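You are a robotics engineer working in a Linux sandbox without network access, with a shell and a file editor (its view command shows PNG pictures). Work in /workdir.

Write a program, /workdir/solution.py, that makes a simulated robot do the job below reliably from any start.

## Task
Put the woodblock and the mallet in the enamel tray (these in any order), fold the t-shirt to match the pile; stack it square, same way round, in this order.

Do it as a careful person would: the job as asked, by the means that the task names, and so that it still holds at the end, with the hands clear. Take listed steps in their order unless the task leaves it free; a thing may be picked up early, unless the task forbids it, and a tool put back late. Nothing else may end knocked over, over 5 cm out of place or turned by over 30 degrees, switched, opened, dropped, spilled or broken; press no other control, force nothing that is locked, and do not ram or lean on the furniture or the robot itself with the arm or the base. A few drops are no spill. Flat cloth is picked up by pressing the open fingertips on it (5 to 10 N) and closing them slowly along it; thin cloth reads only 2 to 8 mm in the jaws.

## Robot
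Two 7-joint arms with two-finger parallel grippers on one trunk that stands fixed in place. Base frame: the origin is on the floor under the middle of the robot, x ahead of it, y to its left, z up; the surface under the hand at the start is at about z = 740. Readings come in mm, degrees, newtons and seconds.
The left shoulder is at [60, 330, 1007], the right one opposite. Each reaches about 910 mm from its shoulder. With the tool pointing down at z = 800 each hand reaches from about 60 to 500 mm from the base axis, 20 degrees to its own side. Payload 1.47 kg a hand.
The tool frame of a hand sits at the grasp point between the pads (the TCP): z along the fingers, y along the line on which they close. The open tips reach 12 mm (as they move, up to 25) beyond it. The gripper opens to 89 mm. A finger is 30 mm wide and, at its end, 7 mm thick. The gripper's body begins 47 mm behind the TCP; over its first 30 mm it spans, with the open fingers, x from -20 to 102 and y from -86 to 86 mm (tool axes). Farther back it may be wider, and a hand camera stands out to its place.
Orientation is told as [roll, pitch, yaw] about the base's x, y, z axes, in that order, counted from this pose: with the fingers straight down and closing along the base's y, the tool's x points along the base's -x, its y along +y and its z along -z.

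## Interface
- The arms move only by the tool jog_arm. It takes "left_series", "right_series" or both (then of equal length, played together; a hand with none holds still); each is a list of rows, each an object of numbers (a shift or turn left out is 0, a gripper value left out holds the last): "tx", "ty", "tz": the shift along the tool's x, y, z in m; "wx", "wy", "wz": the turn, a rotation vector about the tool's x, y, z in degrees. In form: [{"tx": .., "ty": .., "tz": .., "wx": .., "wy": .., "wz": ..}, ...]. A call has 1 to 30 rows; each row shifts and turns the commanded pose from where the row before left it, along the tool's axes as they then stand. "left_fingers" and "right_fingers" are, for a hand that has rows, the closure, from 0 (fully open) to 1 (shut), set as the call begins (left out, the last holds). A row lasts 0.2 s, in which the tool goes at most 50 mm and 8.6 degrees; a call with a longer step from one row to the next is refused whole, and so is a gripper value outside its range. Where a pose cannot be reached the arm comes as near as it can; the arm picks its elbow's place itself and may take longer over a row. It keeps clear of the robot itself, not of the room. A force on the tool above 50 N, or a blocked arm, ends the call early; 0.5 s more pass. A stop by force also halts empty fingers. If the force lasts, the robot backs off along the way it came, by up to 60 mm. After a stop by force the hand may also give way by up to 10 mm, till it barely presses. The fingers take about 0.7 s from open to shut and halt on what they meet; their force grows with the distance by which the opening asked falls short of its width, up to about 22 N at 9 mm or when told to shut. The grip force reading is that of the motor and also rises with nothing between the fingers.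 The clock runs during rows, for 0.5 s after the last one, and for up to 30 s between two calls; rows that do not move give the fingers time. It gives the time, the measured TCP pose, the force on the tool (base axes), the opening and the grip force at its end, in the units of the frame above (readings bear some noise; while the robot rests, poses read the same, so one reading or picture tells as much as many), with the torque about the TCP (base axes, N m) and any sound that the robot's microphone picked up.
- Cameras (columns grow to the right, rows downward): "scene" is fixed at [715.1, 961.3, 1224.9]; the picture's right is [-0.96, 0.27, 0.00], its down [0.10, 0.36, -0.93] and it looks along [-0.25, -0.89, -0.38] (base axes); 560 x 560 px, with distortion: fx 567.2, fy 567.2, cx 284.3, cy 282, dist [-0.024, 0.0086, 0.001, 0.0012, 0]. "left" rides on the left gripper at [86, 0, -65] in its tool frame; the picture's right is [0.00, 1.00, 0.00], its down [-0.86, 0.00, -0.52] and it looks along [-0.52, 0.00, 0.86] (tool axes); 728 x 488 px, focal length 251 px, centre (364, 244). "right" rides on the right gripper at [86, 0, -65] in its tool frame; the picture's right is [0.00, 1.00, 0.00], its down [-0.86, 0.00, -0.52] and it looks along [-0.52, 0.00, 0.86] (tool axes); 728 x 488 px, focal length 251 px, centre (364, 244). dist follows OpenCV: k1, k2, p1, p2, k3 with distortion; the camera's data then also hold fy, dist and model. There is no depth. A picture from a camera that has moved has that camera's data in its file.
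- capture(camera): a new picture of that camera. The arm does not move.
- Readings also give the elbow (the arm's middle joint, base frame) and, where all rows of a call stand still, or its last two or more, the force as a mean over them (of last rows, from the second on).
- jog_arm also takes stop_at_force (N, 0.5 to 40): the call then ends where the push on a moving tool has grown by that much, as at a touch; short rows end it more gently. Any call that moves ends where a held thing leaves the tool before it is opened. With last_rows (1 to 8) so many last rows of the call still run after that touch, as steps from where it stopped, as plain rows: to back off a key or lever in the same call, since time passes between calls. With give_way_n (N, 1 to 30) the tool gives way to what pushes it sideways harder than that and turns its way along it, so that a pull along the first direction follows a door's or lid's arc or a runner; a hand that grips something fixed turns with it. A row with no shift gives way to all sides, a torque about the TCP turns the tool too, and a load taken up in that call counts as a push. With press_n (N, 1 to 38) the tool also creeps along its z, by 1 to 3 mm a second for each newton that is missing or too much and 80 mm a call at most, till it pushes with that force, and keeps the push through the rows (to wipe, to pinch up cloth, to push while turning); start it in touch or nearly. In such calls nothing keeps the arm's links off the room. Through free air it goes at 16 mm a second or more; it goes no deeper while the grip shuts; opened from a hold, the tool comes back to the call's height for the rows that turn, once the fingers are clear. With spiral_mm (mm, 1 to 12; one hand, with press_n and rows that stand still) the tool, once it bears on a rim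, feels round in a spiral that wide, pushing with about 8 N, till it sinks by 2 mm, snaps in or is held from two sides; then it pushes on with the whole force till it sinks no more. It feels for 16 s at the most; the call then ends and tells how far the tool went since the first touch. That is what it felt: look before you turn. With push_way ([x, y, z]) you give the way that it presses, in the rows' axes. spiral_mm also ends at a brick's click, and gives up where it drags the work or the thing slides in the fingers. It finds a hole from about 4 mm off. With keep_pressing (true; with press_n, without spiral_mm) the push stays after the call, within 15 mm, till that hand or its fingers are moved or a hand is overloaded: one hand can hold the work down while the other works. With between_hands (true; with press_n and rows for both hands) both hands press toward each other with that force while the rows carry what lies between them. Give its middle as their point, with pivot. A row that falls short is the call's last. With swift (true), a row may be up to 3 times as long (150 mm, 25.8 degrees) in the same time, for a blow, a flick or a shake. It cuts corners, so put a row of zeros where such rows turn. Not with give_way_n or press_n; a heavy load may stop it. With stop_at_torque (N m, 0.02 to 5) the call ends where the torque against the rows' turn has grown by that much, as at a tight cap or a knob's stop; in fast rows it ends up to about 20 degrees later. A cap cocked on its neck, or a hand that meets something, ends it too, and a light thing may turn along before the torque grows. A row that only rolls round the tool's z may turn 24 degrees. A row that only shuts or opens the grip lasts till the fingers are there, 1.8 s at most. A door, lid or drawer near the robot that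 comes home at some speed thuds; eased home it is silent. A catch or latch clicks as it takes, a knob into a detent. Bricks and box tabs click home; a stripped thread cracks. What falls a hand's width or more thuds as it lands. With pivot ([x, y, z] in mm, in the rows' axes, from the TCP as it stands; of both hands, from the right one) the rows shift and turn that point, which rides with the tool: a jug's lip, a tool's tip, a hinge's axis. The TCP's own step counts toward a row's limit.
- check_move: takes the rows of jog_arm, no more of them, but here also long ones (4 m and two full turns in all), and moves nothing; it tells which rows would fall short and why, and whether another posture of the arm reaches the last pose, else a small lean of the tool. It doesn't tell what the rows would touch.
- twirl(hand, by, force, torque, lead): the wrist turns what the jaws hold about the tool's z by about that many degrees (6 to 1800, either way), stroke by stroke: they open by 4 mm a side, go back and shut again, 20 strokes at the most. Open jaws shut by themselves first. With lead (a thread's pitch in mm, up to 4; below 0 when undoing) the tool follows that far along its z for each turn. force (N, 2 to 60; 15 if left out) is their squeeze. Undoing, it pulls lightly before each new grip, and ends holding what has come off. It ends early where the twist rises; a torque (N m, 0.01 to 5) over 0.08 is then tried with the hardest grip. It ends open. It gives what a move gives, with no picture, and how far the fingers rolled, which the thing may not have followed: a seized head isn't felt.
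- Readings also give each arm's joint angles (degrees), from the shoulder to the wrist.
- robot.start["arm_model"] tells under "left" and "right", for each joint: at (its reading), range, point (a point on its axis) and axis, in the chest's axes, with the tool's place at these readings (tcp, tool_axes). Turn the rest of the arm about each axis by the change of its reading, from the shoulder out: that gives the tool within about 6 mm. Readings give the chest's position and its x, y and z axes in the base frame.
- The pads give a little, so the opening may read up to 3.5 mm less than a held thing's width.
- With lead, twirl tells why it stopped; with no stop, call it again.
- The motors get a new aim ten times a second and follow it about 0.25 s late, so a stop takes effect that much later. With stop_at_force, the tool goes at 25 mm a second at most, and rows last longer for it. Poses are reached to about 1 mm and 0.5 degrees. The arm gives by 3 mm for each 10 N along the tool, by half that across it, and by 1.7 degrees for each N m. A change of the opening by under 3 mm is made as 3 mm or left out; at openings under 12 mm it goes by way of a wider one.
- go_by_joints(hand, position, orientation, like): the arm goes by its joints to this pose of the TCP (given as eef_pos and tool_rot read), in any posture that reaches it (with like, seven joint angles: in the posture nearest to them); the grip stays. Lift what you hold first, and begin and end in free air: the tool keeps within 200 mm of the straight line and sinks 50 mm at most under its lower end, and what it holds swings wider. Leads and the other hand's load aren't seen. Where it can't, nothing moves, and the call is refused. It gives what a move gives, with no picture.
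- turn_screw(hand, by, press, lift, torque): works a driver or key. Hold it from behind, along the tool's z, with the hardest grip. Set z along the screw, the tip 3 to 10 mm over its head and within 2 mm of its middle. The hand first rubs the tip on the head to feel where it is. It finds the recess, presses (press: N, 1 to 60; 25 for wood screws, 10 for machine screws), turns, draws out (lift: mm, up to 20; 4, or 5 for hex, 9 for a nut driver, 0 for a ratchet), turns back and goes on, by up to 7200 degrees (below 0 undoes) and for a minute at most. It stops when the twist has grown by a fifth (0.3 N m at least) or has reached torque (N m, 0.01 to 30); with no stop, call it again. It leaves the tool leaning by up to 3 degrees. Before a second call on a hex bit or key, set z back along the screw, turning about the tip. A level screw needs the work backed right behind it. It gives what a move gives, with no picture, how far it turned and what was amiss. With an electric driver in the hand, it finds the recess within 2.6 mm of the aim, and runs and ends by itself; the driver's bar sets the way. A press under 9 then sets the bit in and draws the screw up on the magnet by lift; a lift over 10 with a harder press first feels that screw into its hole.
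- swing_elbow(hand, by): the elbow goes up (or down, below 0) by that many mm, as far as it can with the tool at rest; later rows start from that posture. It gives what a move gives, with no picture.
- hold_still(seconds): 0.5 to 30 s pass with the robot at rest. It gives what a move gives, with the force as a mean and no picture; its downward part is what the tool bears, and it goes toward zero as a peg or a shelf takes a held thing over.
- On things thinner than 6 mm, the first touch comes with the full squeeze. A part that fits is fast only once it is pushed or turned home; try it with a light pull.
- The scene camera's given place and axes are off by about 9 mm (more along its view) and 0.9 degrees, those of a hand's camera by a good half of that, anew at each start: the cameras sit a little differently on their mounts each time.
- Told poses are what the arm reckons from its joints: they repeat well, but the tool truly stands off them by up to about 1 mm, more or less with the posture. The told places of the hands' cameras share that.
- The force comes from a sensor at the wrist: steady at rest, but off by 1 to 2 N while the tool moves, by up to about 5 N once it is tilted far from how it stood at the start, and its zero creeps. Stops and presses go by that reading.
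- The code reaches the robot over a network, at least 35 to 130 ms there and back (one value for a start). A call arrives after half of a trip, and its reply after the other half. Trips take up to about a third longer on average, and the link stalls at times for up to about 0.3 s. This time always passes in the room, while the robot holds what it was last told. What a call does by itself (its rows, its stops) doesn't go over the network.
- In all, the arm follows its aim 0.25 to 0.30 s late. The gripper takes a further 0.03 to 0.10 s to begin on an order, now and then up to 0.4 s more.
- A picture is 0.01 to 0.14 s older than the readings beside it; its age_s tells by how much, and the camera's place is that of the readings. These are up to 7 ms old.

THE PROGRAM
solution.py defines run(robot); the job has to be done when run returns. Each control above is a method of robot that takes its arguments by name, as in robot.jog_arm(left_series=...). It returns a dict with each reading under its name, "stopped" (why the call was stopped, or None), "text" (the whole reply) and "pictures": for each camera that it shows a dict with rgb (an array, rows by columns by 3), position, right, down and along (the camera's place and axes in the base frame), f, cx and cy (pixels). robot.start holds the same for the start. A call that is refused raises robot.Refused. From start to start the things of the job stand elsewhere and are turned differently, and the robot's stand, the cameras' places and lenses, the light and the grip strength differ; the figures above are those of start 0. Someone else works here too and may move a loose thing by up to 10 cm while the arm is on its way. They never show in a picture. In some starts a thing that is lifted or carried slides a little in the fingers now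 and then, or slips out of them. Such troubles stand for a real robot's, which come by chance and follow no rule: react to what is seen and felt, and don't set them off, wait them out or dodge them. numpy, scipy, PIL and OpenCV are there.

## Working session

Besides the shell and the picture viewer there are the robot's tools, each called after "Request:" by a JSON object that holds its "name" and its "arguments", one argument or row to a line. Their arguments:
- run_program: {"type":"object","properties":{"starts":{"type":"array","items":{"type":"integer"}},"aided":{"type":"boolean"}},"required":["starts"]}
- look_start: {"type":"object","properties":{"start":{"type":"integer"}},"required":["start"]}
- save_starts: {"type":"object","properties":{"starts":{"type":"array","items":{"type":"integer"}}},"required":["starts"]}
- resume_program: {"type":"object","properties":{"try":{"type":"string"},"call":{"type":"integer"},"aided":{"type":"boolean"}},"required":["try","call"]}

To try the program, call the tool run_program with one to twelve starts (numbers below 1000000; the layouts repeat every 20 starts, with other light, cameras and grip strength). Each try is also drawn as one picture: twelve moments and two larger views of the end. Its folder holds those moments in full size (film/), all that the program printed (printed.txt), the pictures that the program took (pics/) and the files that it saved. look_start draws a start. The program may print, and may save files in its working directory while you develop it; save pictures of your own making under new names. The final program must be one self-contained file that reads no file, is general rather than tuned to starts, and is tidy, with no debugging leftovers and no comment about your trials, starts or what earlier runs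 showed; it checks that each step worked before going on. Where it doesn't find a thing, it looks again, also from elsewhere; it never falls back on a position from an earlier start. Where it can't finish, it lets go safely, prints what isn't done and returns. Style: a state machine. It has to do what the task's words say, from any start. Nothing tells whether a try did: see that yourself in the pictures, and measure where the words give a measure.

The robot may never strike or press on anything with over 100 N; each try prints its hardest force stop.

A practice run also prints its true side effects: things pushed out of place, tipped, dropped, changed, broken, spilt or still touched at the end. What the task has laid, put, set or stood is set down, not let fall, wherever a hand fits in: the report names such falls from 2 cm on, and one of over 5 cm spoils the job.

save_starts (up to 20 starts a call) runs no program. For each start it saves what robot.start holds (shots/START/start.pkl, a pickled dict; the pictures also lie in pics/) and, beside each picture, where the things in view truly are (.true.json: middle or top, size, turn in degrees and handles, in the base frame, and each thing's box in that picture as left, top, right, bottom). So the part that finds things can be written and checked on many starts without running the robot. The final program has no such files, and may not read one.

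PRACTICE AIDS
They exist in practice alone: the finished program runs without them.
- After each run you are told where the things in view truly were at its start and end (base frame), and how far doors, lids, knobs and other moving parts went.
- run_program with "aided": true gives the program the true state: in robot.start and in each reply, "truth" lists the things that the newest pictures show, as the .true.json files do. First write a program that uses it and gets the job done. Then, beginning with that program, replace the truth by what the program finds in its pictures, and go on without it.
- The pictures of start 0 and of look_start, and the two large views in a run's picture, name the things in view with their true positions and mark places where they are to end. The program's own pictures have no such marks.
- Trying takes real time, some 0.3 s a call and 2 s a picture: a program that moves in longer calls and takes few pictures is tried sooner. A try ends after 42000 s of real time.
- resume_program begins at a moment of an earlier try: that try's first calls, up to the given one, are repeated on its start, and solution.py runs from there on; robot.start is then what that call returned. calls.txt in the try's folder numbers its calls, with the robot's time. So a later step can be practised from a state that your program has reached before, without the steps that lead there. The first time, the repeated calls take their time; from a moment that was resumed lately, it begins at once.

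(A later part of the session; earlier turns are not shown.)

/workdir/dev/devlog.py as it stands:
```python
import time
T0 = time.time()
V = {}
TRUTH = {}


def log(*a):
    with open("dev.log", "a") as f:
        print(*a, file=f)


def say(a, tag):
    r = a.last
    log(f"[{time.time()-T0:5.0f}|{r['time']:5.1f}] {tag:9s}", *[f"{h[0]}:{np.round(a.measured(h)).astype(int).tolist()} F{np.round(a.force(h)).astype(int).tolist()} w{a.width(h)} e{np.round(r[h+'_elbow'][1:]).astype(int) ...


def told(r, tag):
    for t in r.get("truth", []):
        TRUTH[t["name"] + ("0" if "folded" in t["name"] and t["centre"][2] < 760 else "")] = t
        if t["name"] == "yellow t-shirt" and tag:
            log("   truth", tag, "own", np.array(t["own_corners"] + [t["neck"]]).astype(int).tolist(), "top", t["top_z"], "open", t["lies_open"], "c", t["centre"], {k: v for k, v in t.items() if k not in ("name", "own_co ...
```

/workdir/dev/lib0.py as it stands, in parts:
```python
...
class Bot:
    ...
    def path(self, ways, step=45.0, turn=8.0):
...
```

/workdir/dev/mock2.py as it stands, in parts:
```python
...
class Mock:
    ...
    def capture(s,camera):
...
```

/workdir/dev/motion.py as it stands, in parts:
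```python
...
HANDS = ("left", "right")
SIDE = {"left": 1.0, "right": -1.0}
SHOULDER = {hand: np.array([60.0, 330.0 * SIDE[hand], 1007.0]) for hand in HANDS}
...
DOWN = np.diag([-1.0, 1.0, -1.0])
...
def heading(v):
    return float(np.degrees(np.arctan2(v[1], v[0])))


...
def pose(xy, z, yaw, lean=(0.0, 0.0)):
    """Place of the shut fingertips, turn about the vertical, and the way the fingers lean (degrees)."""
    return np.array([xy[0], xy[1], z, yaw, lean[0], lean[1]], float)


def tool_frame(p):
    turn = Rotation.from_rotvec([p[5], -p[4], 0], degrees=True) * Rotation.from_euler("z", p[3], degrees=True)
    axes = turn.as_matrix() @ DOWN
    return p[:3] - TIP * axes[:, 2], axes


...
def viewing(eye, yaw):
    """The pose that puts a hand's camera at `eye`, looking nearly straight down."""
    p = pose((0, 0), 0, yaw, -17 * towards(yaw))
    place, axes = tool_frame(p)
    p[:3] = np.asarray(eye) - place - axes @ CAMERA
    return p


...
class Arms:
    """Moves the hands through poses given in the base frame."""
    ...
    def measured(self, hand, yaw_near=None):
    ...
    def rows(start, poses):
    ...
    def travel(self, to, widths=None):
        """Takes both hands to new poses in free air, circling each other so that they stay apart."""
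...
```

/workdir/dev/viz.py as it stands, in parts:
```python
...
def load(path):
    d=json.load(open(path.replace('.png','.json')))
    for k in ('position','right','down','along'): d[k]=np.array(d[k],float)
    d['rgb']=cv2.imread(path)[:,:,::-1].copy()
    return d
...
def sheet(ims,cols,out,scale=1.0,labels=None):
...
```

View /tmp/seq25.png

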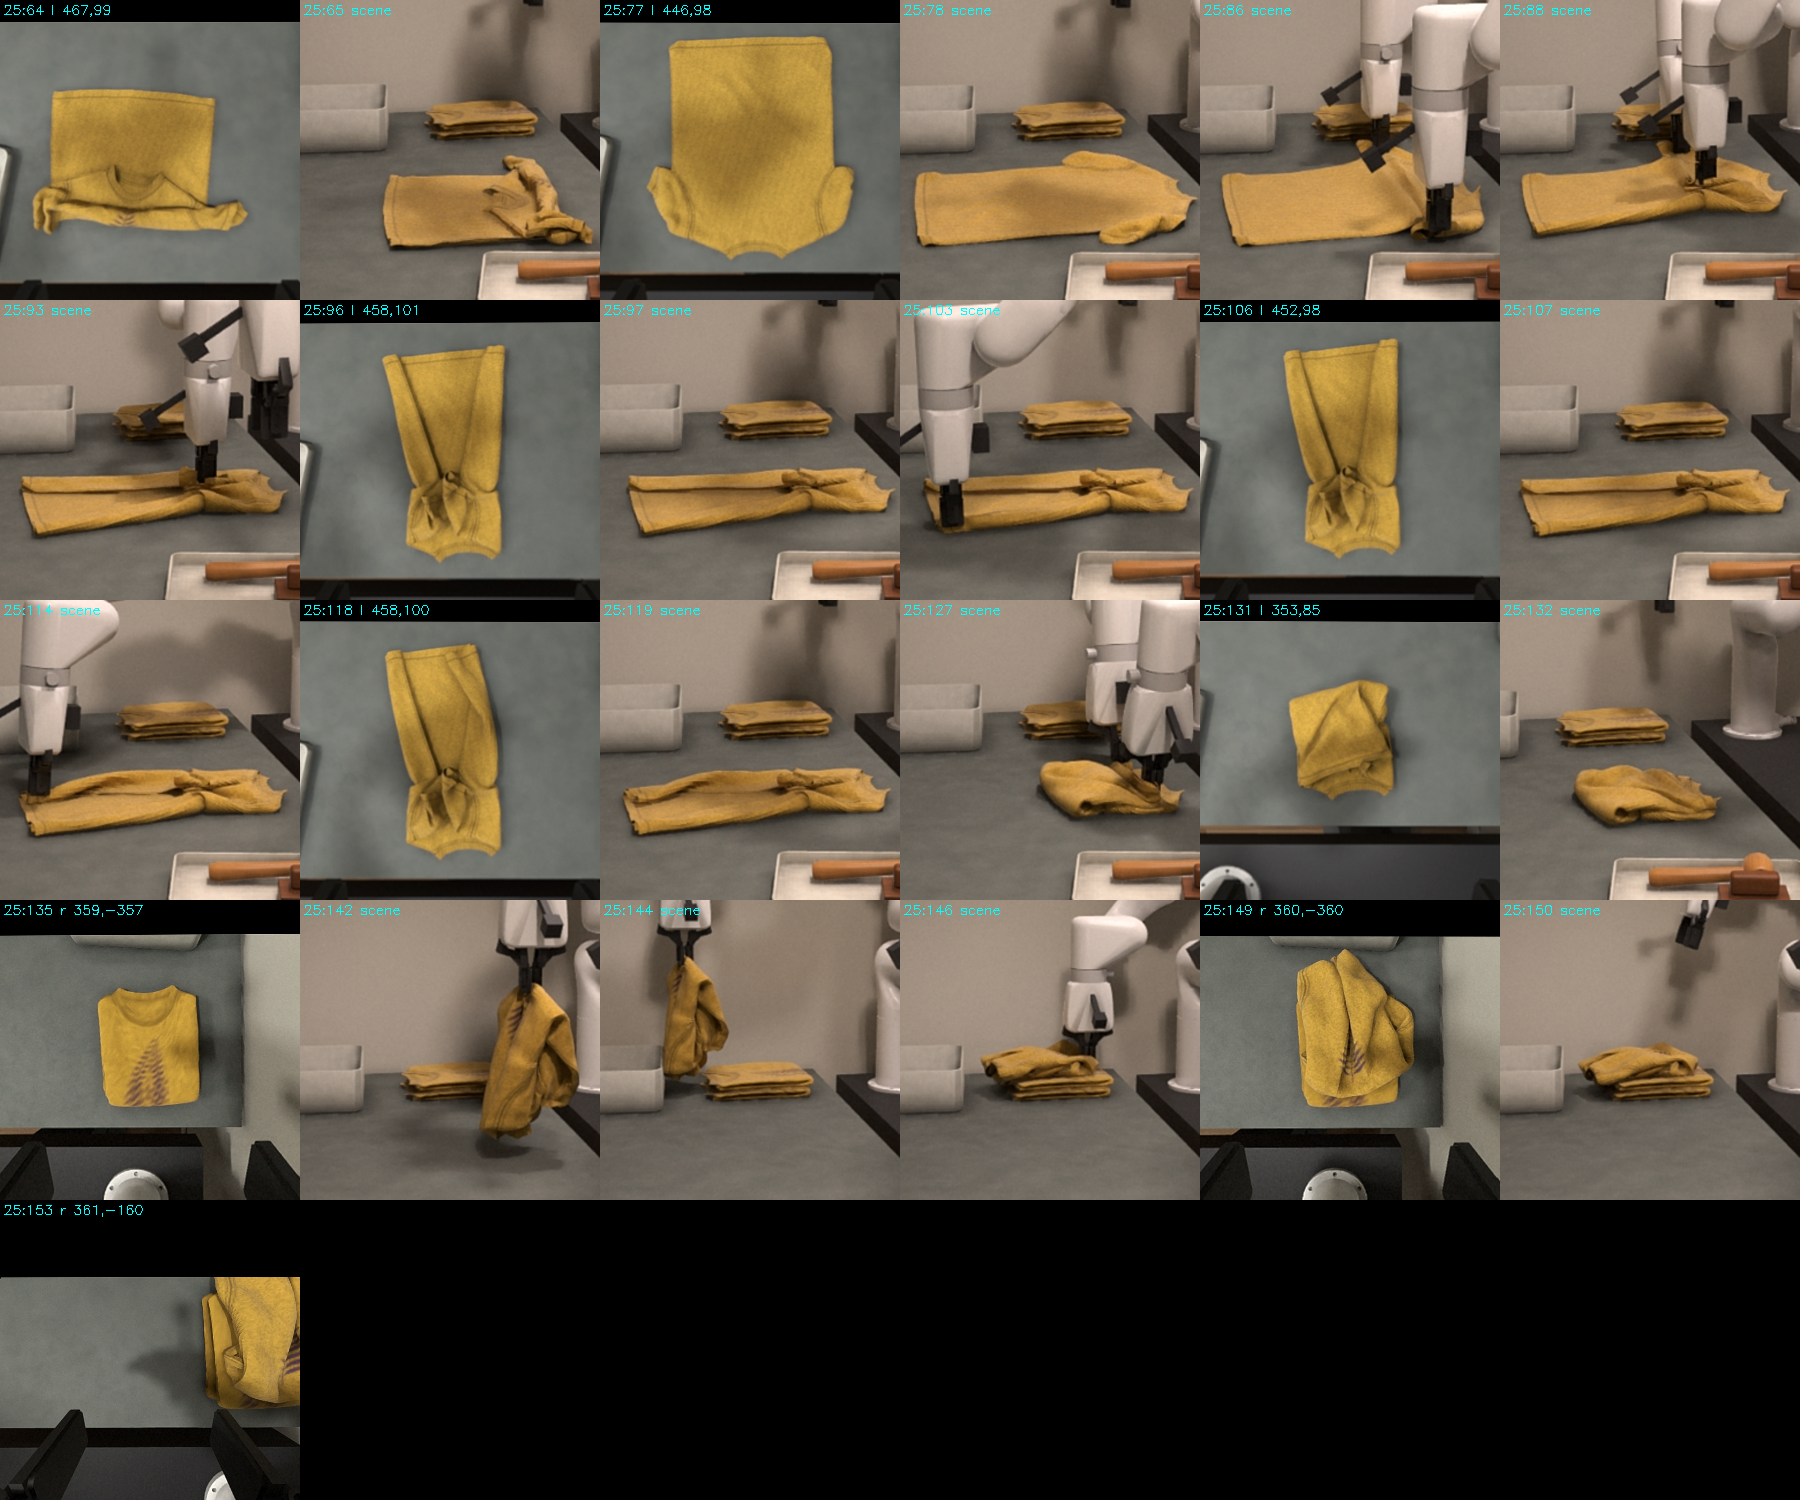

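View /tmp/seq23.png

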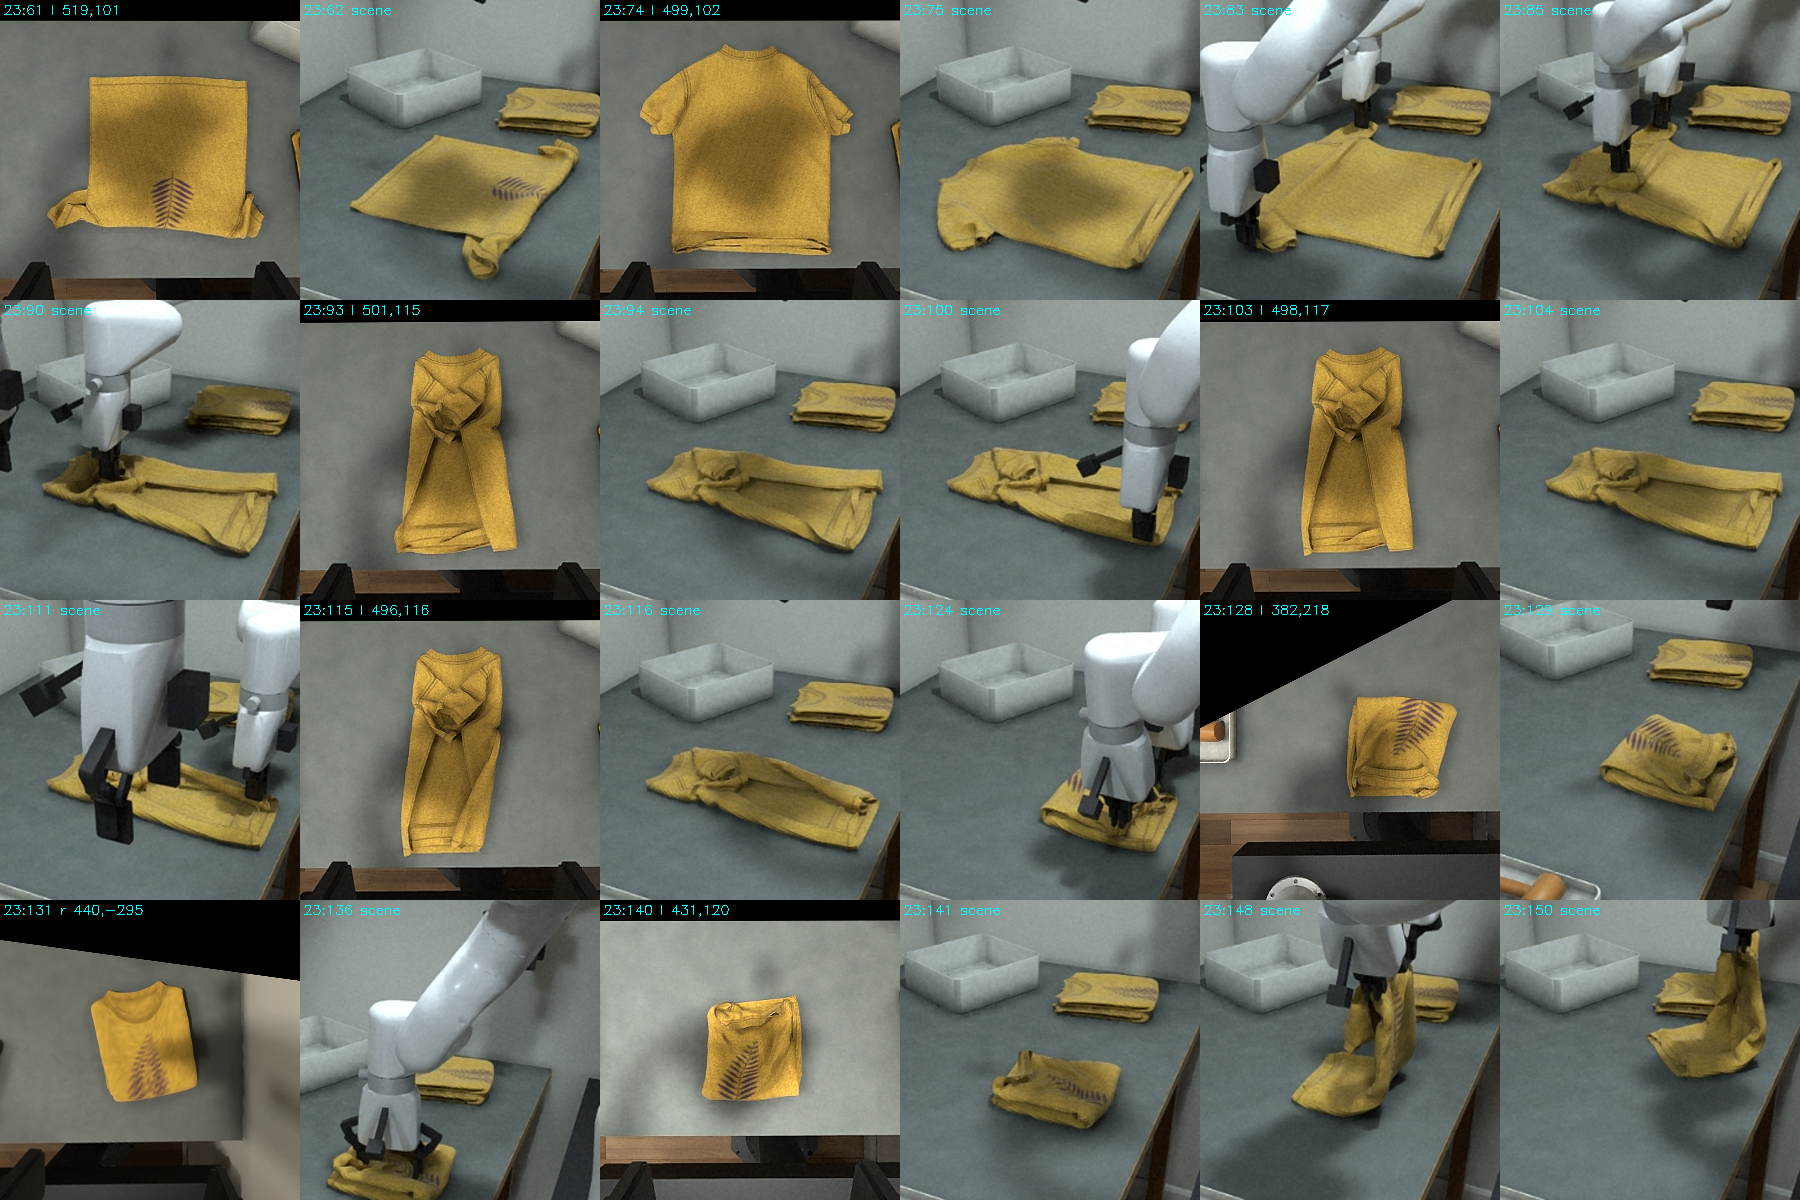

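```bash
cd /workdir; sed -n '/== open_by_tips/,$p' runs/005_start27/dev.log | cut -c1-200; echo; sed -n '/tool mallet/,$p' runs/005_start32/dev.log | cut -c1-260 | grep -v -e elbow -e truth| head -20; tail -8 runs/005_start28/dev.log | cut -c1-200;  grep mishap runs/005_start26/dev.log; python3 - <<'EOF'
import pickle,json
s=pickle.load(open('/workdir/shots/0/start.pkl','rb'))
print(json.dumps(s['arm_model'])[:2600]); print([k for k in s])
EOF
```

```text
== open_by_tips
   tips [[384.0, 124.0], [508.0, -88.0]] [[385.0, 100.0], [496.0, -68.0]]
[  248| 86.0] down      l:[384,100,742,0,0,-8] F[-2,0,5] w45.5 e[335,1283] r:[496,-68,742,0,0,8] F[-1,0,3] w45.5 e[-211,1250]
[  279| 86.8] down      l:[384,100,742,0,0,-8] F[0,0,3] w45.3 e[335,1283] r:[497,-68,742,0,0,8] F[-2,0,5] w45.5 e[-216,1251]
[  332| 88.2] pinch     l:[385,99,742,0,0,-8] F[0,-1,7] w4.4 e[335,1282] r:[498,-66,744,0,0,8] F[0,1,6] w6.9 e[-222,1252]
[  424| 91.0] lift      l:[438,280,1150,0,0,0] F[0,0,0] w3.9 e[317,1303] r:[437,-80,1149,0,0,0] F[0,1,0] w6.4 e[-306,1301]
[  453| 92.0] stretch   l:[438,287,1150,0,0,0] F[0,-1,0] w4.4 e[317,1303] r:[437,-93,1151,0,0,0] F[0,1,-1] w6.4 e[-313,1302]
   SHORT left [ 438  300 1150    0    0    0] [ 438  293 1150    1    0    0] 
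[  478| 92.9] stretch   l:[437,292,1150,1,0,0] F[0,-2,0] w4.4 e[317,1303] r:[437,-99,1150,0,0,0] F[0,2,0] w6.4 e[-316,1302]
MISHAP a move with the cloth fell short
[  478| 92.9] mishap    l:[437,292,1150,1,0,0] F[0,-2,0] w4.4 e[317,1303] r:[437,-99,1150,0,0,0] F[0,2,0] w6.4 e[-316,1302]

   tool mallet [623. 341.] -162 [[623.0, 343.0, 760.0], 107.0]
[  170| 59.0] mallet    l:[600,334,744,197,0,0] F[0,0,0] w49.7 e[421,1219] r:[302,-352,1000,-180,0,0] F[0,0,0] w88.8 e[-325,1242]
MISHAP the handle is not in the fingers
[  170| 59.0] mishap    l:[600,334,744,197,0,0] F[0,0,0] w49.7 e[421,1219] r:[302,-352,1000,-180,0,0] F[0,0,0] w88.8 e[-325,1242]
== clear_tools
   tray [442. 528.] 0 {'name': 'tray', 'top': [443.0, 528.0, 744.0], 'size': [144.0, 234.0], 'yaw': -89.0} {'woodblock': ([400.0, 562.0], np.True_), 'mallet': ([496.0, 299.0], np.False_)}
== <lambda>
   tool mallet [497. 294.] -142 [[497.0, 297.0, 760.0], 127.0]
[  223| 78.0] mallet    l:[477,281,744,217,0,0] F[-1,0,1] w49.7 e[374,1276] r:[302,-352,1000,-180,0,0] F[0,0,0] w88.8 e[-325,1242]
MISHAP the handle is not in the fingers
[  223| 78.0] mishap    l:[477,281,744,217,0,0] F[-1,0,1] w49.7 e[374,1276] r:[302,-352,1000,-180,0,0] F[0,0,0] w88.8 e[-325,1242]
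== clear_tools
   tray [442. 528.] 0 {'name': 'tray', 'top': [443.0, 528.0, 744.0], 'size': [144.0, 234.0], 'yaw': -89.0} {'woodblock': ([400.0, 563.0], np.True_), 'mallet': ([481.0, 300.0], np.False_)}
== <lambda>
   tool mallet [482. 295.] -145 [[482.0, 298.0, 760.0], 124.0]
[  284| 96.8] mallet    l:[462,283,744,215,0,0] F[0,0,0] w49.7 e[379,1280] r:[302,-352,1000,-180,0,0] F[0,0,0] w88.8 e[-325,1242]
MISHAP the handle is not in the fingers
[  284| 96.8] mishap    l:[462,283,744,215,0,0] F[0,0,0] w49.7 e[379,1280] r:[302,-352,1000,-180,0,0] F[0,0,0] w88.8 e[-325,1242]
   truth sleeve own [[658, 76, 757], [654, -96, 759], [365, -75, 761], [360, 18, 753], [242, -12, 742]] top 769.0 open 0.6 c [438.0, -8.0, 747.0] {'corners': [[253.0, 85.0, 746.0], [250.0, -101.0, 744
   frame [661. -10.] -179.9 L 429 collar [232. -11.] edges [[117, -119], [113, -115], [111, -111], [109, -109], [102, -108], [96, -102], [94, -104], [94, -104]]
   STOP left [645  99 860 180   0   0] [441 299 928 180  -1   0] 
   STOP right [ 252 -452 1000 -180    0    0] [ 332 -281 1049 -179    9    0] 
   elbow right [-0.1, -562.9, 1181.9] [-15.0, -552.0, 1190.8] 156.8 
MISHAP out of reach
[ 1270|156.8] mishap    l:[441,299,929,180,-1,0] F[0,0,0] w30.0 e[329,1303] r:[332,-282,1048,-179,9,0] F[0,0,0] w88.8 e[-552,1191]
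   truth gave up own [[658, 76, 757], [654, -96, 759], [365, -75, 761], [360, 18, 753], [242, -12, 742]] top 769.0 open 0.6 c [438.0, -8.0, 747.0] {'corners': [[253.0, 85.0, 746.0], [250.0, -101.0, 74
[   20|  7.0] mishap    l:[430,201,1040,90,0,0] F[0,0,0] w88.8 e[412,1293] r:[429,-249,1038,-90,0,0] F[0,0,0] w88.8 e[-365,1300]
[  234| 85.1] mishap    l:[374,75,1072,167,16,-1] F[0,0,-1] w44.9 e[347,1290] r:[278,-329,989,-167,0,1] F[0,0,0] w45.1 e[-370,1219]
[  254| 90.5] mishap    l:[373,69,1070,166,15,-1] F[0,0,-1] w44.9 e[346,1292] r:[280,-328,988,-166,0,0] F[0,0,0] w45.1 e[-371,1221]
{"left": {"at": [39.34, -14.67, -14.2, 122.43, -3.76, 71.81, -153.16], "range": [[-175.0, 175.0], [-116.0, 118.0], [-175.0, 175.0], [-3.0, 181.0], [-175.0, 175.0], [-95.0, 178.0], [-175.0, 175.0]], "point": [[60.0, 330.0, 0.0], [60.0, 330.0, 0.0], [2.6, 377.1, 283.4], [48.8, 355.8, 296.3], [363.2, 202.9, 263.1], [363.2, 202.9, 263.1], [431.2, 168.7, 166.2]], "axis": [[0.0, 0.0, -1.0], [0.634, 0.7733, 0.0], [0.1959, -0.1606, -0.9674], [0.4311, 0.9002, -0.0621], [-0.8485, 0.4278, 0.3115], [0.4503, 0.8929, 0.0002], [-0.0008, 0.0001, 1.0]], "slides": [false, false, false, false, false, false, false], "tcp": [431.3, 168.7, 16.4], "tool_axes": [[-1.0, -0.0013, -0.0007], [-0.0013, 1.0, -0.0001], [0.0008, -0.0001, -1.0]]}, "right": {"at": [76.6, -38.99, -42.2, 119.54, -25.02, 91.25, -139.21], "range": [[-175.0, 175.0], [-116.0, 118.0], [-175.0, 175.0], [-3.0, 181.0], [-175.0, 175.0], [-95.0, 178.0], [-175.0, 175.0]], "point": [[60.0, -330.0, 0.0], [60.0, -330.0, 0.0], [17.3, -509.3, 227.7], [58.6, -488.1, 252.2], [337.9, -290.1, 330.1], [337.9, -290.1, 330.1], [395.5, -240.3, 233.2]], "axis": [[0.0, 0.0, 1.0], [-0.9728, 0.2317, 0.0], [-0.1458, -0.6121, 0.7772], [-0.5997, 0.6795, 0.4226], [0.7565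, 0.6537, 0.0224], [-0.6538, 0.7567, -0.0002], [0.0007, 0.0003, -1.0]], "slides": [false, false, false, false, false, false, false], "tcp": [395.6, -240.3, 83.4], "tool_axes": [[-1.0, -0.0007, -0.0007], [-0.0007, 1.0, 0.0003], [0.0007, 0.0003, -1.0]]}}
['stopped', 'text', 'time', 'left_eef_pos', 'left_tool_rot', 'left_wrist_force', 'left_moment', 'left_grip_width', 'left_grip_force', 'left_joint angles', 'left_elbow', 'right_eef_pos', 'right_tool_rot', 'right_wrist_force', 'right_moment', 'right_grip_width', 'right_grip_force', 'right_joint angles', 'right_elbow', 'chest position', 'chest axes', 'pictures', 'arm_model']
```

View /workdir/runs/005_start32/film.png

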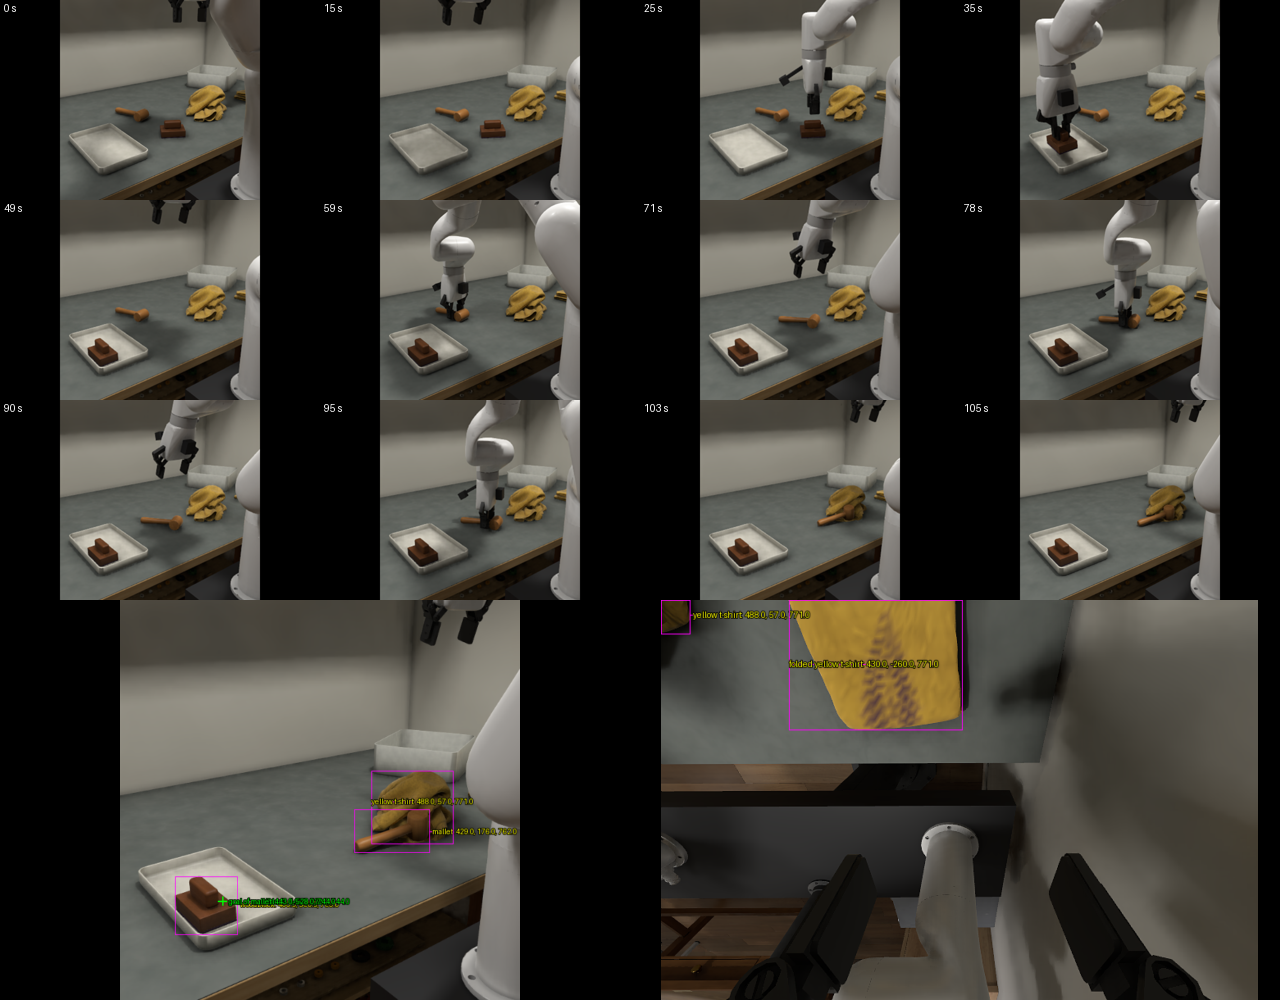

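```bash
cd /workdir; cat > dev/k1.py <<'EOF'

def rep(a, tag):
    r = a.last
    log(tag, r["time"], "STOP:", r["stopped"], [ (np.round(r[h+"_joint angles"]).astype(int).tolist(), np.round(r[h+"_elbow"]).astype(int).tolist()) for h in HANDS])

def joints(a, h, p):
    place, axes = tool_frame(p)
    head = heading(place[:2] - SHOULDER[h][:2])
    like = [-SIDE[h] * head, 10, 0, 110, 0, 80, SIDE[h] * (p[3] - head) - 180]
    t = a.last["time"]
    try:
        a.last = a.robot.go_by_joints(hand=h, position=place.tolist(), orientation=Rotation.from_matrix(axes @ DOWN).as_euler("xyz", degrees=True).tolist(), like=like)
        a.aim[h] = p
    except a.robot.Refused as e:
        log("REFUSED", h, np.round(p), e); return
    log("joints", h, np.round(p).astype(int).tolist(), "got", np.round(a.measured(h), 1).tolist(), "dt", round(a.last["time"] - t, 1), "like", np.round(like).astype(int).tolist(), "q", np.round(a.last[h + "_joint angles"]).astype(int).tolist(), np.round(a.last[h + "_elbow"]).astype(int).tolist(), a.last["stopped"])

def run(robot):
    a = Arms(robot)
    eyes = {"left": (430, 200, 1150), "right": (430, -250, 1150)}
    for yaw in (0, 180):
        a.travel({h: viewing(eyes[h], SIDE[h] * yaw) for h in HANDS}, {h: 89 for h in HANDS}); rep(a, "survey")
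        if a.last["stopped"]: log(a.last["text"])
        for h in HANDS: robot.capture(camera=h)
    joints(a, "right", pose((390, -400), 1000, -180))
    joints(a, "left", viewing((435, 60, 1200), 180))
    a.travel({"left": viewing((435, 60, 1200), 180), "right": pose((255, -350), 1000, -180)}); rep(a, "look")
    a.travel({"left": pose((385, 150), 960, 0, (0, -8)), "right": pose((495, -16), 960, 0, (0, 8))}, {h: 45 for h in HANDS}); rep(a, "topinch")
    if a.last["stopped"]: log(a.last["text"])
    joints(a, "right", pose((390, -400), 1000, -180))
    joints(a, "left", pose((385, 150), 960, 180, (0, -8)))
    joints(a, "right", pose((495, -16), 960, -180, (0, 8)))
    joints(a, "right", pose((390, -400), 1000, -90))
    joints(a, "left", pose((700, 150), 900, 270, (0, 0)))
    joints(a, "left", pose((700, 150), 900, 90, (0, 0)))
    joints(a, "left", viewing((435, 60, 1200), 180))
    r = robot.check_move(left_series=a.rows(a.aim["left"], [pose((500, -300), 900, 180, (20, -30)), pose((620, -360), 800, 180, (20, -30))]))
    log({k: v for k, v in r.items() if k != "pictures"})
    r = robot.check_move(left_series=a.rows(a.aim["left"], [pose((500, 200), 900, 180)]))
    log({k: v for k, v in r.items() if k != "pictures"})
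    log(a.last["text"])
EOF
cat dev/devlog.py dev/motion.py dev/k1.py > solution.py
```

```text
(no output)
```

Request:
{"name": "run_program", "arguments": {
  "starts": [26,31],
  "aided": true
}}

```text
start 26: the program ran to its end; ended at 45 s after 19 calls; force stops 0; side effects: none; picture: runs/006_start26/film.png
truly, at the start (base frame, mm): woodblock middle [328.0, 285.0, 765.0], turned -99.0 degrees; tray top [376.0, 508.0, 744.0], turned -83.0 degrees; mallet middle [545.0, 320.0, 760.0], turned -128.0 degrees; yellow t-shirt middle [438.0, 57.0, 771.0], its own corners (two of the hem, then the upper outer ends) [[515.0, 64.0, 741.0], [443.0, 54.0, 741.0], [387.0, 158.0, 741.0], [492.0, -18.0, 741.0]], the middle of its top edge [353.0, 81.0, 745.0], 21% lying open; folded yellow t-shirt middle [400.0, -361.0, 771.0], turned -91.0 degrees; folded yellow t-shirt middle [410.0, -359.0, 750.0], turned -93.0 degrees; enamel tray middle [376.0, 508.0, 752.0], turned -83.0 degrees
truly, at the end (base frame, mm): woodblock middle [328.0, 285.0, 765.0], turned -99.0 degrees; tray top [376.0, 508.0, 744.0], turned -83.0 degrees; mallet middle [545.0, 320.0, 760.0], turned -128.0 degrees; yellow t-shirt middle [438.0, 57.0, 771.0], its own corners (two of the hem, then the upper outer ends) [[515.0, 64.0, 741.0], [443.0, 54.0, 741.0], [387.0, 158.0, 741.0], [492.0, -18.0, 741.0]], the middle of its top edge [353.0, 81.0, 745.0], 21% lying open; folded yellow t-shirt middle [400.0, -361.0, 771.0], turned -91.0 degrees; folded yellow t-shirt middle [410.0, -359.0, 750.0], turned -93.0 degrees

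start 31: the program ran to its end; ended at 47 s after 19 calls; force stops 0; side effects: none; picture: runs/006_start31/film.png
truly, at the start (base frame, mm): woodblock middle [283.0, 291.0, 765.0], turned 140.0 degrees; tray top [459.0, 484.0, 744.0], turned -93.0 degrees; mallet middle [419.0, 262.0, 760.0], turned -37.0 degrees; yellow t-shirt middle [438.0, 57.0, 771.0], its own corners (two of the hem, then the upper outer ends) [[515.0, 64.0, 741.0], [443.0, 54.0, 741.0], [387.0, 158.0, 741.0], [492.0, -18.0, 741.0]], the middle of its top edge [353.0, 81.0, 745.0], 21% lying open; folded yellow t-shirt middle [397.0, -268.0, 771.0], turned -92.0 degrees; folded yellow t-shirt middle [407.0, -267.0, 750.0], turned -95.0 degrees; enamel tray middle [459.0, 484.0, 752.0], turned -93.0 degrees
truly, at the end (base frame, mm): woodblock middle [283.0, 291.0, 765.0], turned 140.0 degrees; tray top [459.0, 484.0, 744.0], turned -93.0 degrees; mallet middle [419.0, 262.0, 760.0], turned -37.0 degrees; yellow t-shirt middle [438.0, 57.0, 771.0], its own corners (two of the hem, then the upper outer ends) [[515.0, 64.0, 741.0], [443.0, 54.0, 741.0], [387.0, 158.0, 741.0], [492.0, -18.0, 741.0]], the middle of its top edge [353.0, 81.0, 745.0], 21% lying open; folded yellow t-shirt middle [397.0, -268.0, 771.0], turned -92.0 degrees; folded yellow t-shirt middle [407.0, -267.0, 750.0], turned -95.0 degrees; washing tub middle [706.0, -275.0, 782.0], turned -100.0 degrees
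```

```bash
cd /workdir; cat runs/006_start26/dev.log; echo ------; grep -e STOP runs/006_start31/dev.log
```

```text
survey 2.5 STOP: None [([63, 16, -58, 88, 15, 101, -175], [147, 256, 1282]), ([37, 8, -30, 91, 6, 99, -174], [145, -300, 1291])]
   STOP left [ 374  200 1039  180   17    0] [ 430  201 1040   90    0    0] 
   STOP right [ 374 -250 1039 -180   17    0] [ 429 -249 1038  -90    0    0] 
survey 7.0 STOP: stopped in row 14 (right hand): the arm was blocked (forearm on something outside); the commanded pose is now the measured one [([65, -23, -38, 118, -14, 80, -58], [57, 412, 1293]), ([28, -20, -13, 120, -4, 80, -74], [21, -365, 1300])]
time: 7.0
left_eef_pos: [429.9, 200.8, 1064.5]
left_tool_rot: [-0.3, 0.2, 89.5]
left_wrist_force: [-0.2, -0.4, -0.1]
left_moment: [0.06, -0.03, 0.0]
left_grip_width: 88.8
left_grip_force: 0.1
left_joint angles: [65.2, -22.9, -37.7, 118.2, -13.9, 80.2, -58.4]
left_elbow: [57.1, 412.0, 1293.0]
right_eef_pos: [429.6, -248.7, 1063.2]
right_tool_rot: [-0.5, -0.1, -89.6]
right_wrist_force: [0.1, -0.2, 0.0]
right_moment: [0.01, 0.0, 0.0]
right_grip_width: 88.8
right_grip_force: 0.0
right_joint angles: [28.4, -19.8, -13.4, 120.3, -4.5, 79.5, -73.7]
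right_elbow: [21.0, -365.2, 1300.1]
left joints allow a turn about the tool's z of: [160.0, -250.0]
right joints allow a turn about the tool's z of: [260.0, -110.0]
the right forearm leant on something, up to 19 N
chest position: [0.1, -0.0, 1007.1]
chest axes: [[1.0, 0.0, 0.0], [0.0, 1.0, 0.0001], [0.0, -0.0001, 1.0]]
stops so far: 1
stopped in row 14 (right hand): the arm was blocked (forearm on something outside); the commanded pose is now the measured one
joints right [390, -400, 1000, -180, 0, 0] got [389.3, -400.1, 1000.5, -180.3, -0.2, -0.1] dt 2.4 like [-12, 10, 0, 110, 0, 80, -12] q [-12, -28, 0, 133, 0, 74, -11] [-27, -313, 1291] None
joints left [379, 60, 1089, 180, 17, 0] got [378.9, 59.6, 1088.5, 180.0, 16.8, -0.1] dt 3.8 like [41, 10, 0, 110, 0, 80, 41] q [51, -22, -3, 119, -14, 72, 51] [23, 380, 1298] None
look 15.8 STOP: None [([51, -22, -3, 119, -14, 72, 51], [23, 380, 1298]), ([-9, -59, 2, 150, 2, 89, -8], [-160, -291, 1203])]
topinch 21.6 STOP: None [([90, -42, -54, 136, -29, 69, -127], [103, 505, 1244]), ([33, 8, 0, 105, 8, 62, -150], [139, -279, 1289])]
joints right [390, -400, 1000, -180, 0, 0] got [390.0, -400.4, 1000.4, -180.0, -0.0, -0.1] dt 3.5 like [-12, 10, 0, 110, 0, 80, -12] q [-12, -28, 0, 133, 0, 74, -12] [-28, -312, 1291] None
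joints left [385, 150, 960, 180, 0, -8] got [384.9, 150.2, 959.3, 180.2, -0.1, -7.9] dt 3.8 like [29, 10, 0, 110, 0, 80, 29] q [24, -23, 0, 137, 8, 62, 21] [1, 356, 1298] None
joints right [495, -16, 960, -180, 0, 8] got [495.2, -15.7, 960.4, -180.2, -0.1, 7.9] dt 2.2 like [36, 10, 0, 110, 0, 80, 36] q [46, 9, -14, 105, 10, 63, 28] [135, -270, 1289] None
joints right [390, -400, 1000, -90, 0, 0] got [390.4, -400.1, 1000.2, -90.0, 0.2, 0.1] dt 3.4 like [-12, 10, 0, 110, 0, 80, -102] q [-10, -28, -1, 134, 0, 74, -102] [-29, -315, 1291] None
joints left [700, 150, 900, 270, 0, 0] got [700.7, 150.2, 900.3, 269.9, 0.0, 0.0] dt 2.6 like [16, 10, 0, 110, 0, 80, 106] q [17, 43, -2, 62, 1, 75, 105] [289, 263, 1186] None
joints left [700, 150, 900, 90, 0, 0] got [700.5, 150.3, 899.8, 90.1, 0.1, 0.0] dt 4.4 like [16, 10, 0, 110, 0, 80, -74] q [13, 43, 4, 62, -3, 75, -73] [291, 271, 1186] None
joints left [379, 60, 1089, 180, 17, 0] got [379.0, 59.9, 1088.7, 180.0, 17.1, 0.2] dt 3.2 like [41, 10, 0, 110, 0, 80, 41] q [45, -22, 2, 119, -12, 72, 50] [14, 372, 1298] None
{'stopped': None, 'text': 'left hand would fall short: row 2 (row 2: the arm is stretched; short by 26.0 mm and 0.0 degrees; no clear posture reaches the last pose from here)', 'left hand would fall short': 'row 2 (row 2: the arm is stretched; short by 26.0 mm and 0.0 degrees; no clear posture reaches the last pose from here)', 'truth': [{'name': 'woodblock', 'centre': [328.0, 285.0, 765.0], 'size': [54.0, 80.0, 50.0], 'yaw': -99.0, 'tilt': 0, 'foot_top_z': [740.0, 790.0]}, {'name': 'tray', 'top': [376.0, 508.0, 744.0], 'size': [144.0, 234.0], 'yaw': -83.0}, {'name': 'mallet', 'centre': [545.0, 320.0, 760.0], 'size': [50.0, 154.0, 40.0], 'yaw': -128.0, 'tilt': 0, 'foot_top_z': [740.0, 780.0]}, {'name': 'yellow t-shirt',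 'centre': [438.0, 57.0, 771.0], 'corners': [[338.0, 103.0, 742.0], [508.0, -39.0, 747.0], [539.0, 8.0, 744.0], [387.0, 176.0, 750.0]], 'top_z': 849.0, 'own_corners': [[515.0, 64.0, 741.0], [443.0, 54.0, 741.0], [387.0, 158.0, 741.0], [492.0, -18.0, 741.0]], 'lies_open': 0.21, 'neck': [353.0, 81.0, 745.0]}, {'name': 'folded yellow t-shirt', 'centre': [400.0, -361.0, 771.0], 'size': [189.0, 229.0, 21.0], 'yaw': -91.0, 'tilt': 0, 'foot_top_z': [761.0, 782.0]}, {'name': 'folded yellow t-shirt', 'centre': [410.0, -359.0, 750.0], 'size': [189.0, 229.0, 21.0], 'yaw': -93.0, 'tilt': 0, 'foot_top_z': [738.0, 762.0]}]}
{'stopped': None, 'text': 'every row is in reach', 'every row is in reach': '', 'truth': [{'name': 'woodblock', 'centre': [328.0, 285.0, 765.0], 'size': [54.0, 80.0, 50.0], 'yaw': -99.0, 'tilt': 0, 'foot_top_z': [740.0, 790.0]}, {'name': 'tray', 'top': [376.0, 508.0, 744.0], 'size': [144.0, 234.0], 'yaw': -83.0}, {'name': 'mallet', 'centre': [545.0, 320.0, 760.0], 'size': [50.0, 154.0, 40.0], 'yaw': -128.0, 'tilt': 0, 'foot_top_z': [740.0, 780.0]}, {'name': 'yellow t-shirt', 'centre': [438.0, 57.0, 771.0], 'corners': [[338.0, 103.0, 742.0], [508.0, -39.0, 747.0], [539.0, 8.0, 744.0], [387.0, 176.0, 750.0]], 'top_z': 849.0, 'own_corners': [[515.0, 64.0, 741.0], [443.0, 54.0, 741.0], [387.0, 158.0, 741.0], [492.0, -18.0, 741.0]], 'lies_open': 0.21, 'neck': [353.0, 81.0, 745.0]}, {'name': 'folded yellow t-shirt', 'centre': [400.0, -361.0, 771.0], 'size': [189.0, 229.0, 21.0], 'yaw': -91.0, 'tilt': 0, 'foot_top_z': [761.0, 782.0]}, {'name': 'folded yellow t-shirt', 'centre': [410.0, -359.0, 750.0], 'size': [189.0, 229.0, 21.0], 'yaw': -93.0, 'tilt': 0, 'foot_top_z': [738.0, 762.0]}]}
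time: 44.7
left_eef_pos: [371.6, 59.8, 1112.6]
left_tool_rot: [-0.2, 17.1, 180.0]
left_wrist_force: [0.0, -0.1, -0.2]
left_moment: [0.01, -0.01, 0.0]
left_grip_width: 45.1
left_grip_force: 0.0
left_joint angles: [44.6, -22.3, 2.5, 119.0, -12.2, 72.0, 49.6]
left_elbow: [14.2, 371.8, 1298.1]
right_eef_pos: [390.6, -399.9, 1025.2]
right_tool_rot: [0.2, 0.1, -90.1]
right_wrist_force: [-0.1, 0.0, 0.2]
right_moment: [-0.01, -0.02, -0.01]
right_grip_width: 45.1
right_grip_force: 0.1
right_joint angles: [-10.5, -27.7, -1.3, 133.5, -0.5, 74.0, -101.4]
right_elbow: [-27.9, -315.1, 1290.9]
chest position: [0.1, 0.1, 1007.1]
chest axes: [[1.0, 0.0, 0.0], [0.0, 1.0, 0.0], [0.0, 0.0, 1.0]]
stops so far: 1
------
survey 2.4 STOP: None [([134, -26, -102, 88, -16, 101, -148], [192, 393, 1266]), ([23, 7, -15, 91, 4, 99, -172], [146, -308, 1291])]
survey 8.9 STOP: None [([121, 80, -138, 136, 53, 97, -27], [-56, 71, 1098]), ([2, -48, 11, 144, 5, 66, 10], [-121, -327, 1243])]
look 16.8 STOP: None [([44, -22, 3, 119, -12, 72, 49], [13, 372, 1298]), ([-9, -60, 2, 151, 2, 89, -8], [-163, -291, 1201])]
topinch 22.4 STOP: None [([85, -38, -51, 136, -24, 67, -131], [86, 489, 1257]), ([33, 8, 0, 105, 7, 62, -150], [140, -278, 1289])]
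```

```bash
cd /workdir; python3 - <<'EOF'
import sys; sys.path.insert(0,'dev')
from viz import *
import glob
ims=[];labs=[]
for f in ['runs/005_start26/pics/005_scene.png','runs/005_start26/pics/000_scene.png','shots/11/pics/000_scene.png','shots/3/pics/000_scene.png','shots/9/pics/000_scene.png','shots/8/pics/000_scene.png']:
    c=load(f); ims.append(np.clip(255*(c['rgb']/255.)**0.65,0,255).astype(np.uint8)); labs.append(f[-30:])
sheet(ims,3,'/tmp/a.png',labels=labs)
EOF
```

```text
Traceback (most recent call last):
  File "<stdin>", line 6, in <module>
  File "/workdir/dev/viz.py", line 3, in load
    d=json.load(open(path.replace('.png','.json')))
                ~~~~^^^^^^^^^^^^^^^^^^^^^^^^^^^^^^
FileNotFoundError: [Errno 2] No such file or directory: 'runs/005_start26/pics/005_scene.json'
```

View /tmp/a.png

```text
The path /tmp/a.png does not exist. Please provide a valid path.
```

```bash
cd /workdir; python3 - <<'EOF'
import sys; sys.path.insert(0,'dev')
from viz import *
import glob
ims=[];labs=[]
for f in [sorted(glob.glob('runs/005_start26/pics/*scene.png'))[1]]+[f'shots/{n}/pics/000_scene.png' for n in (6,11,3,9,8)]:
    c=load(f); ims.append(np.clip(255*(c['rgb']/255.)**0.65,0,255).astype(np.uint8)); labs.append(f[-30:])
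sheet(ims,3,'/tmp/a.png',labels=labs)
EOF
```

```text
(no output)
```

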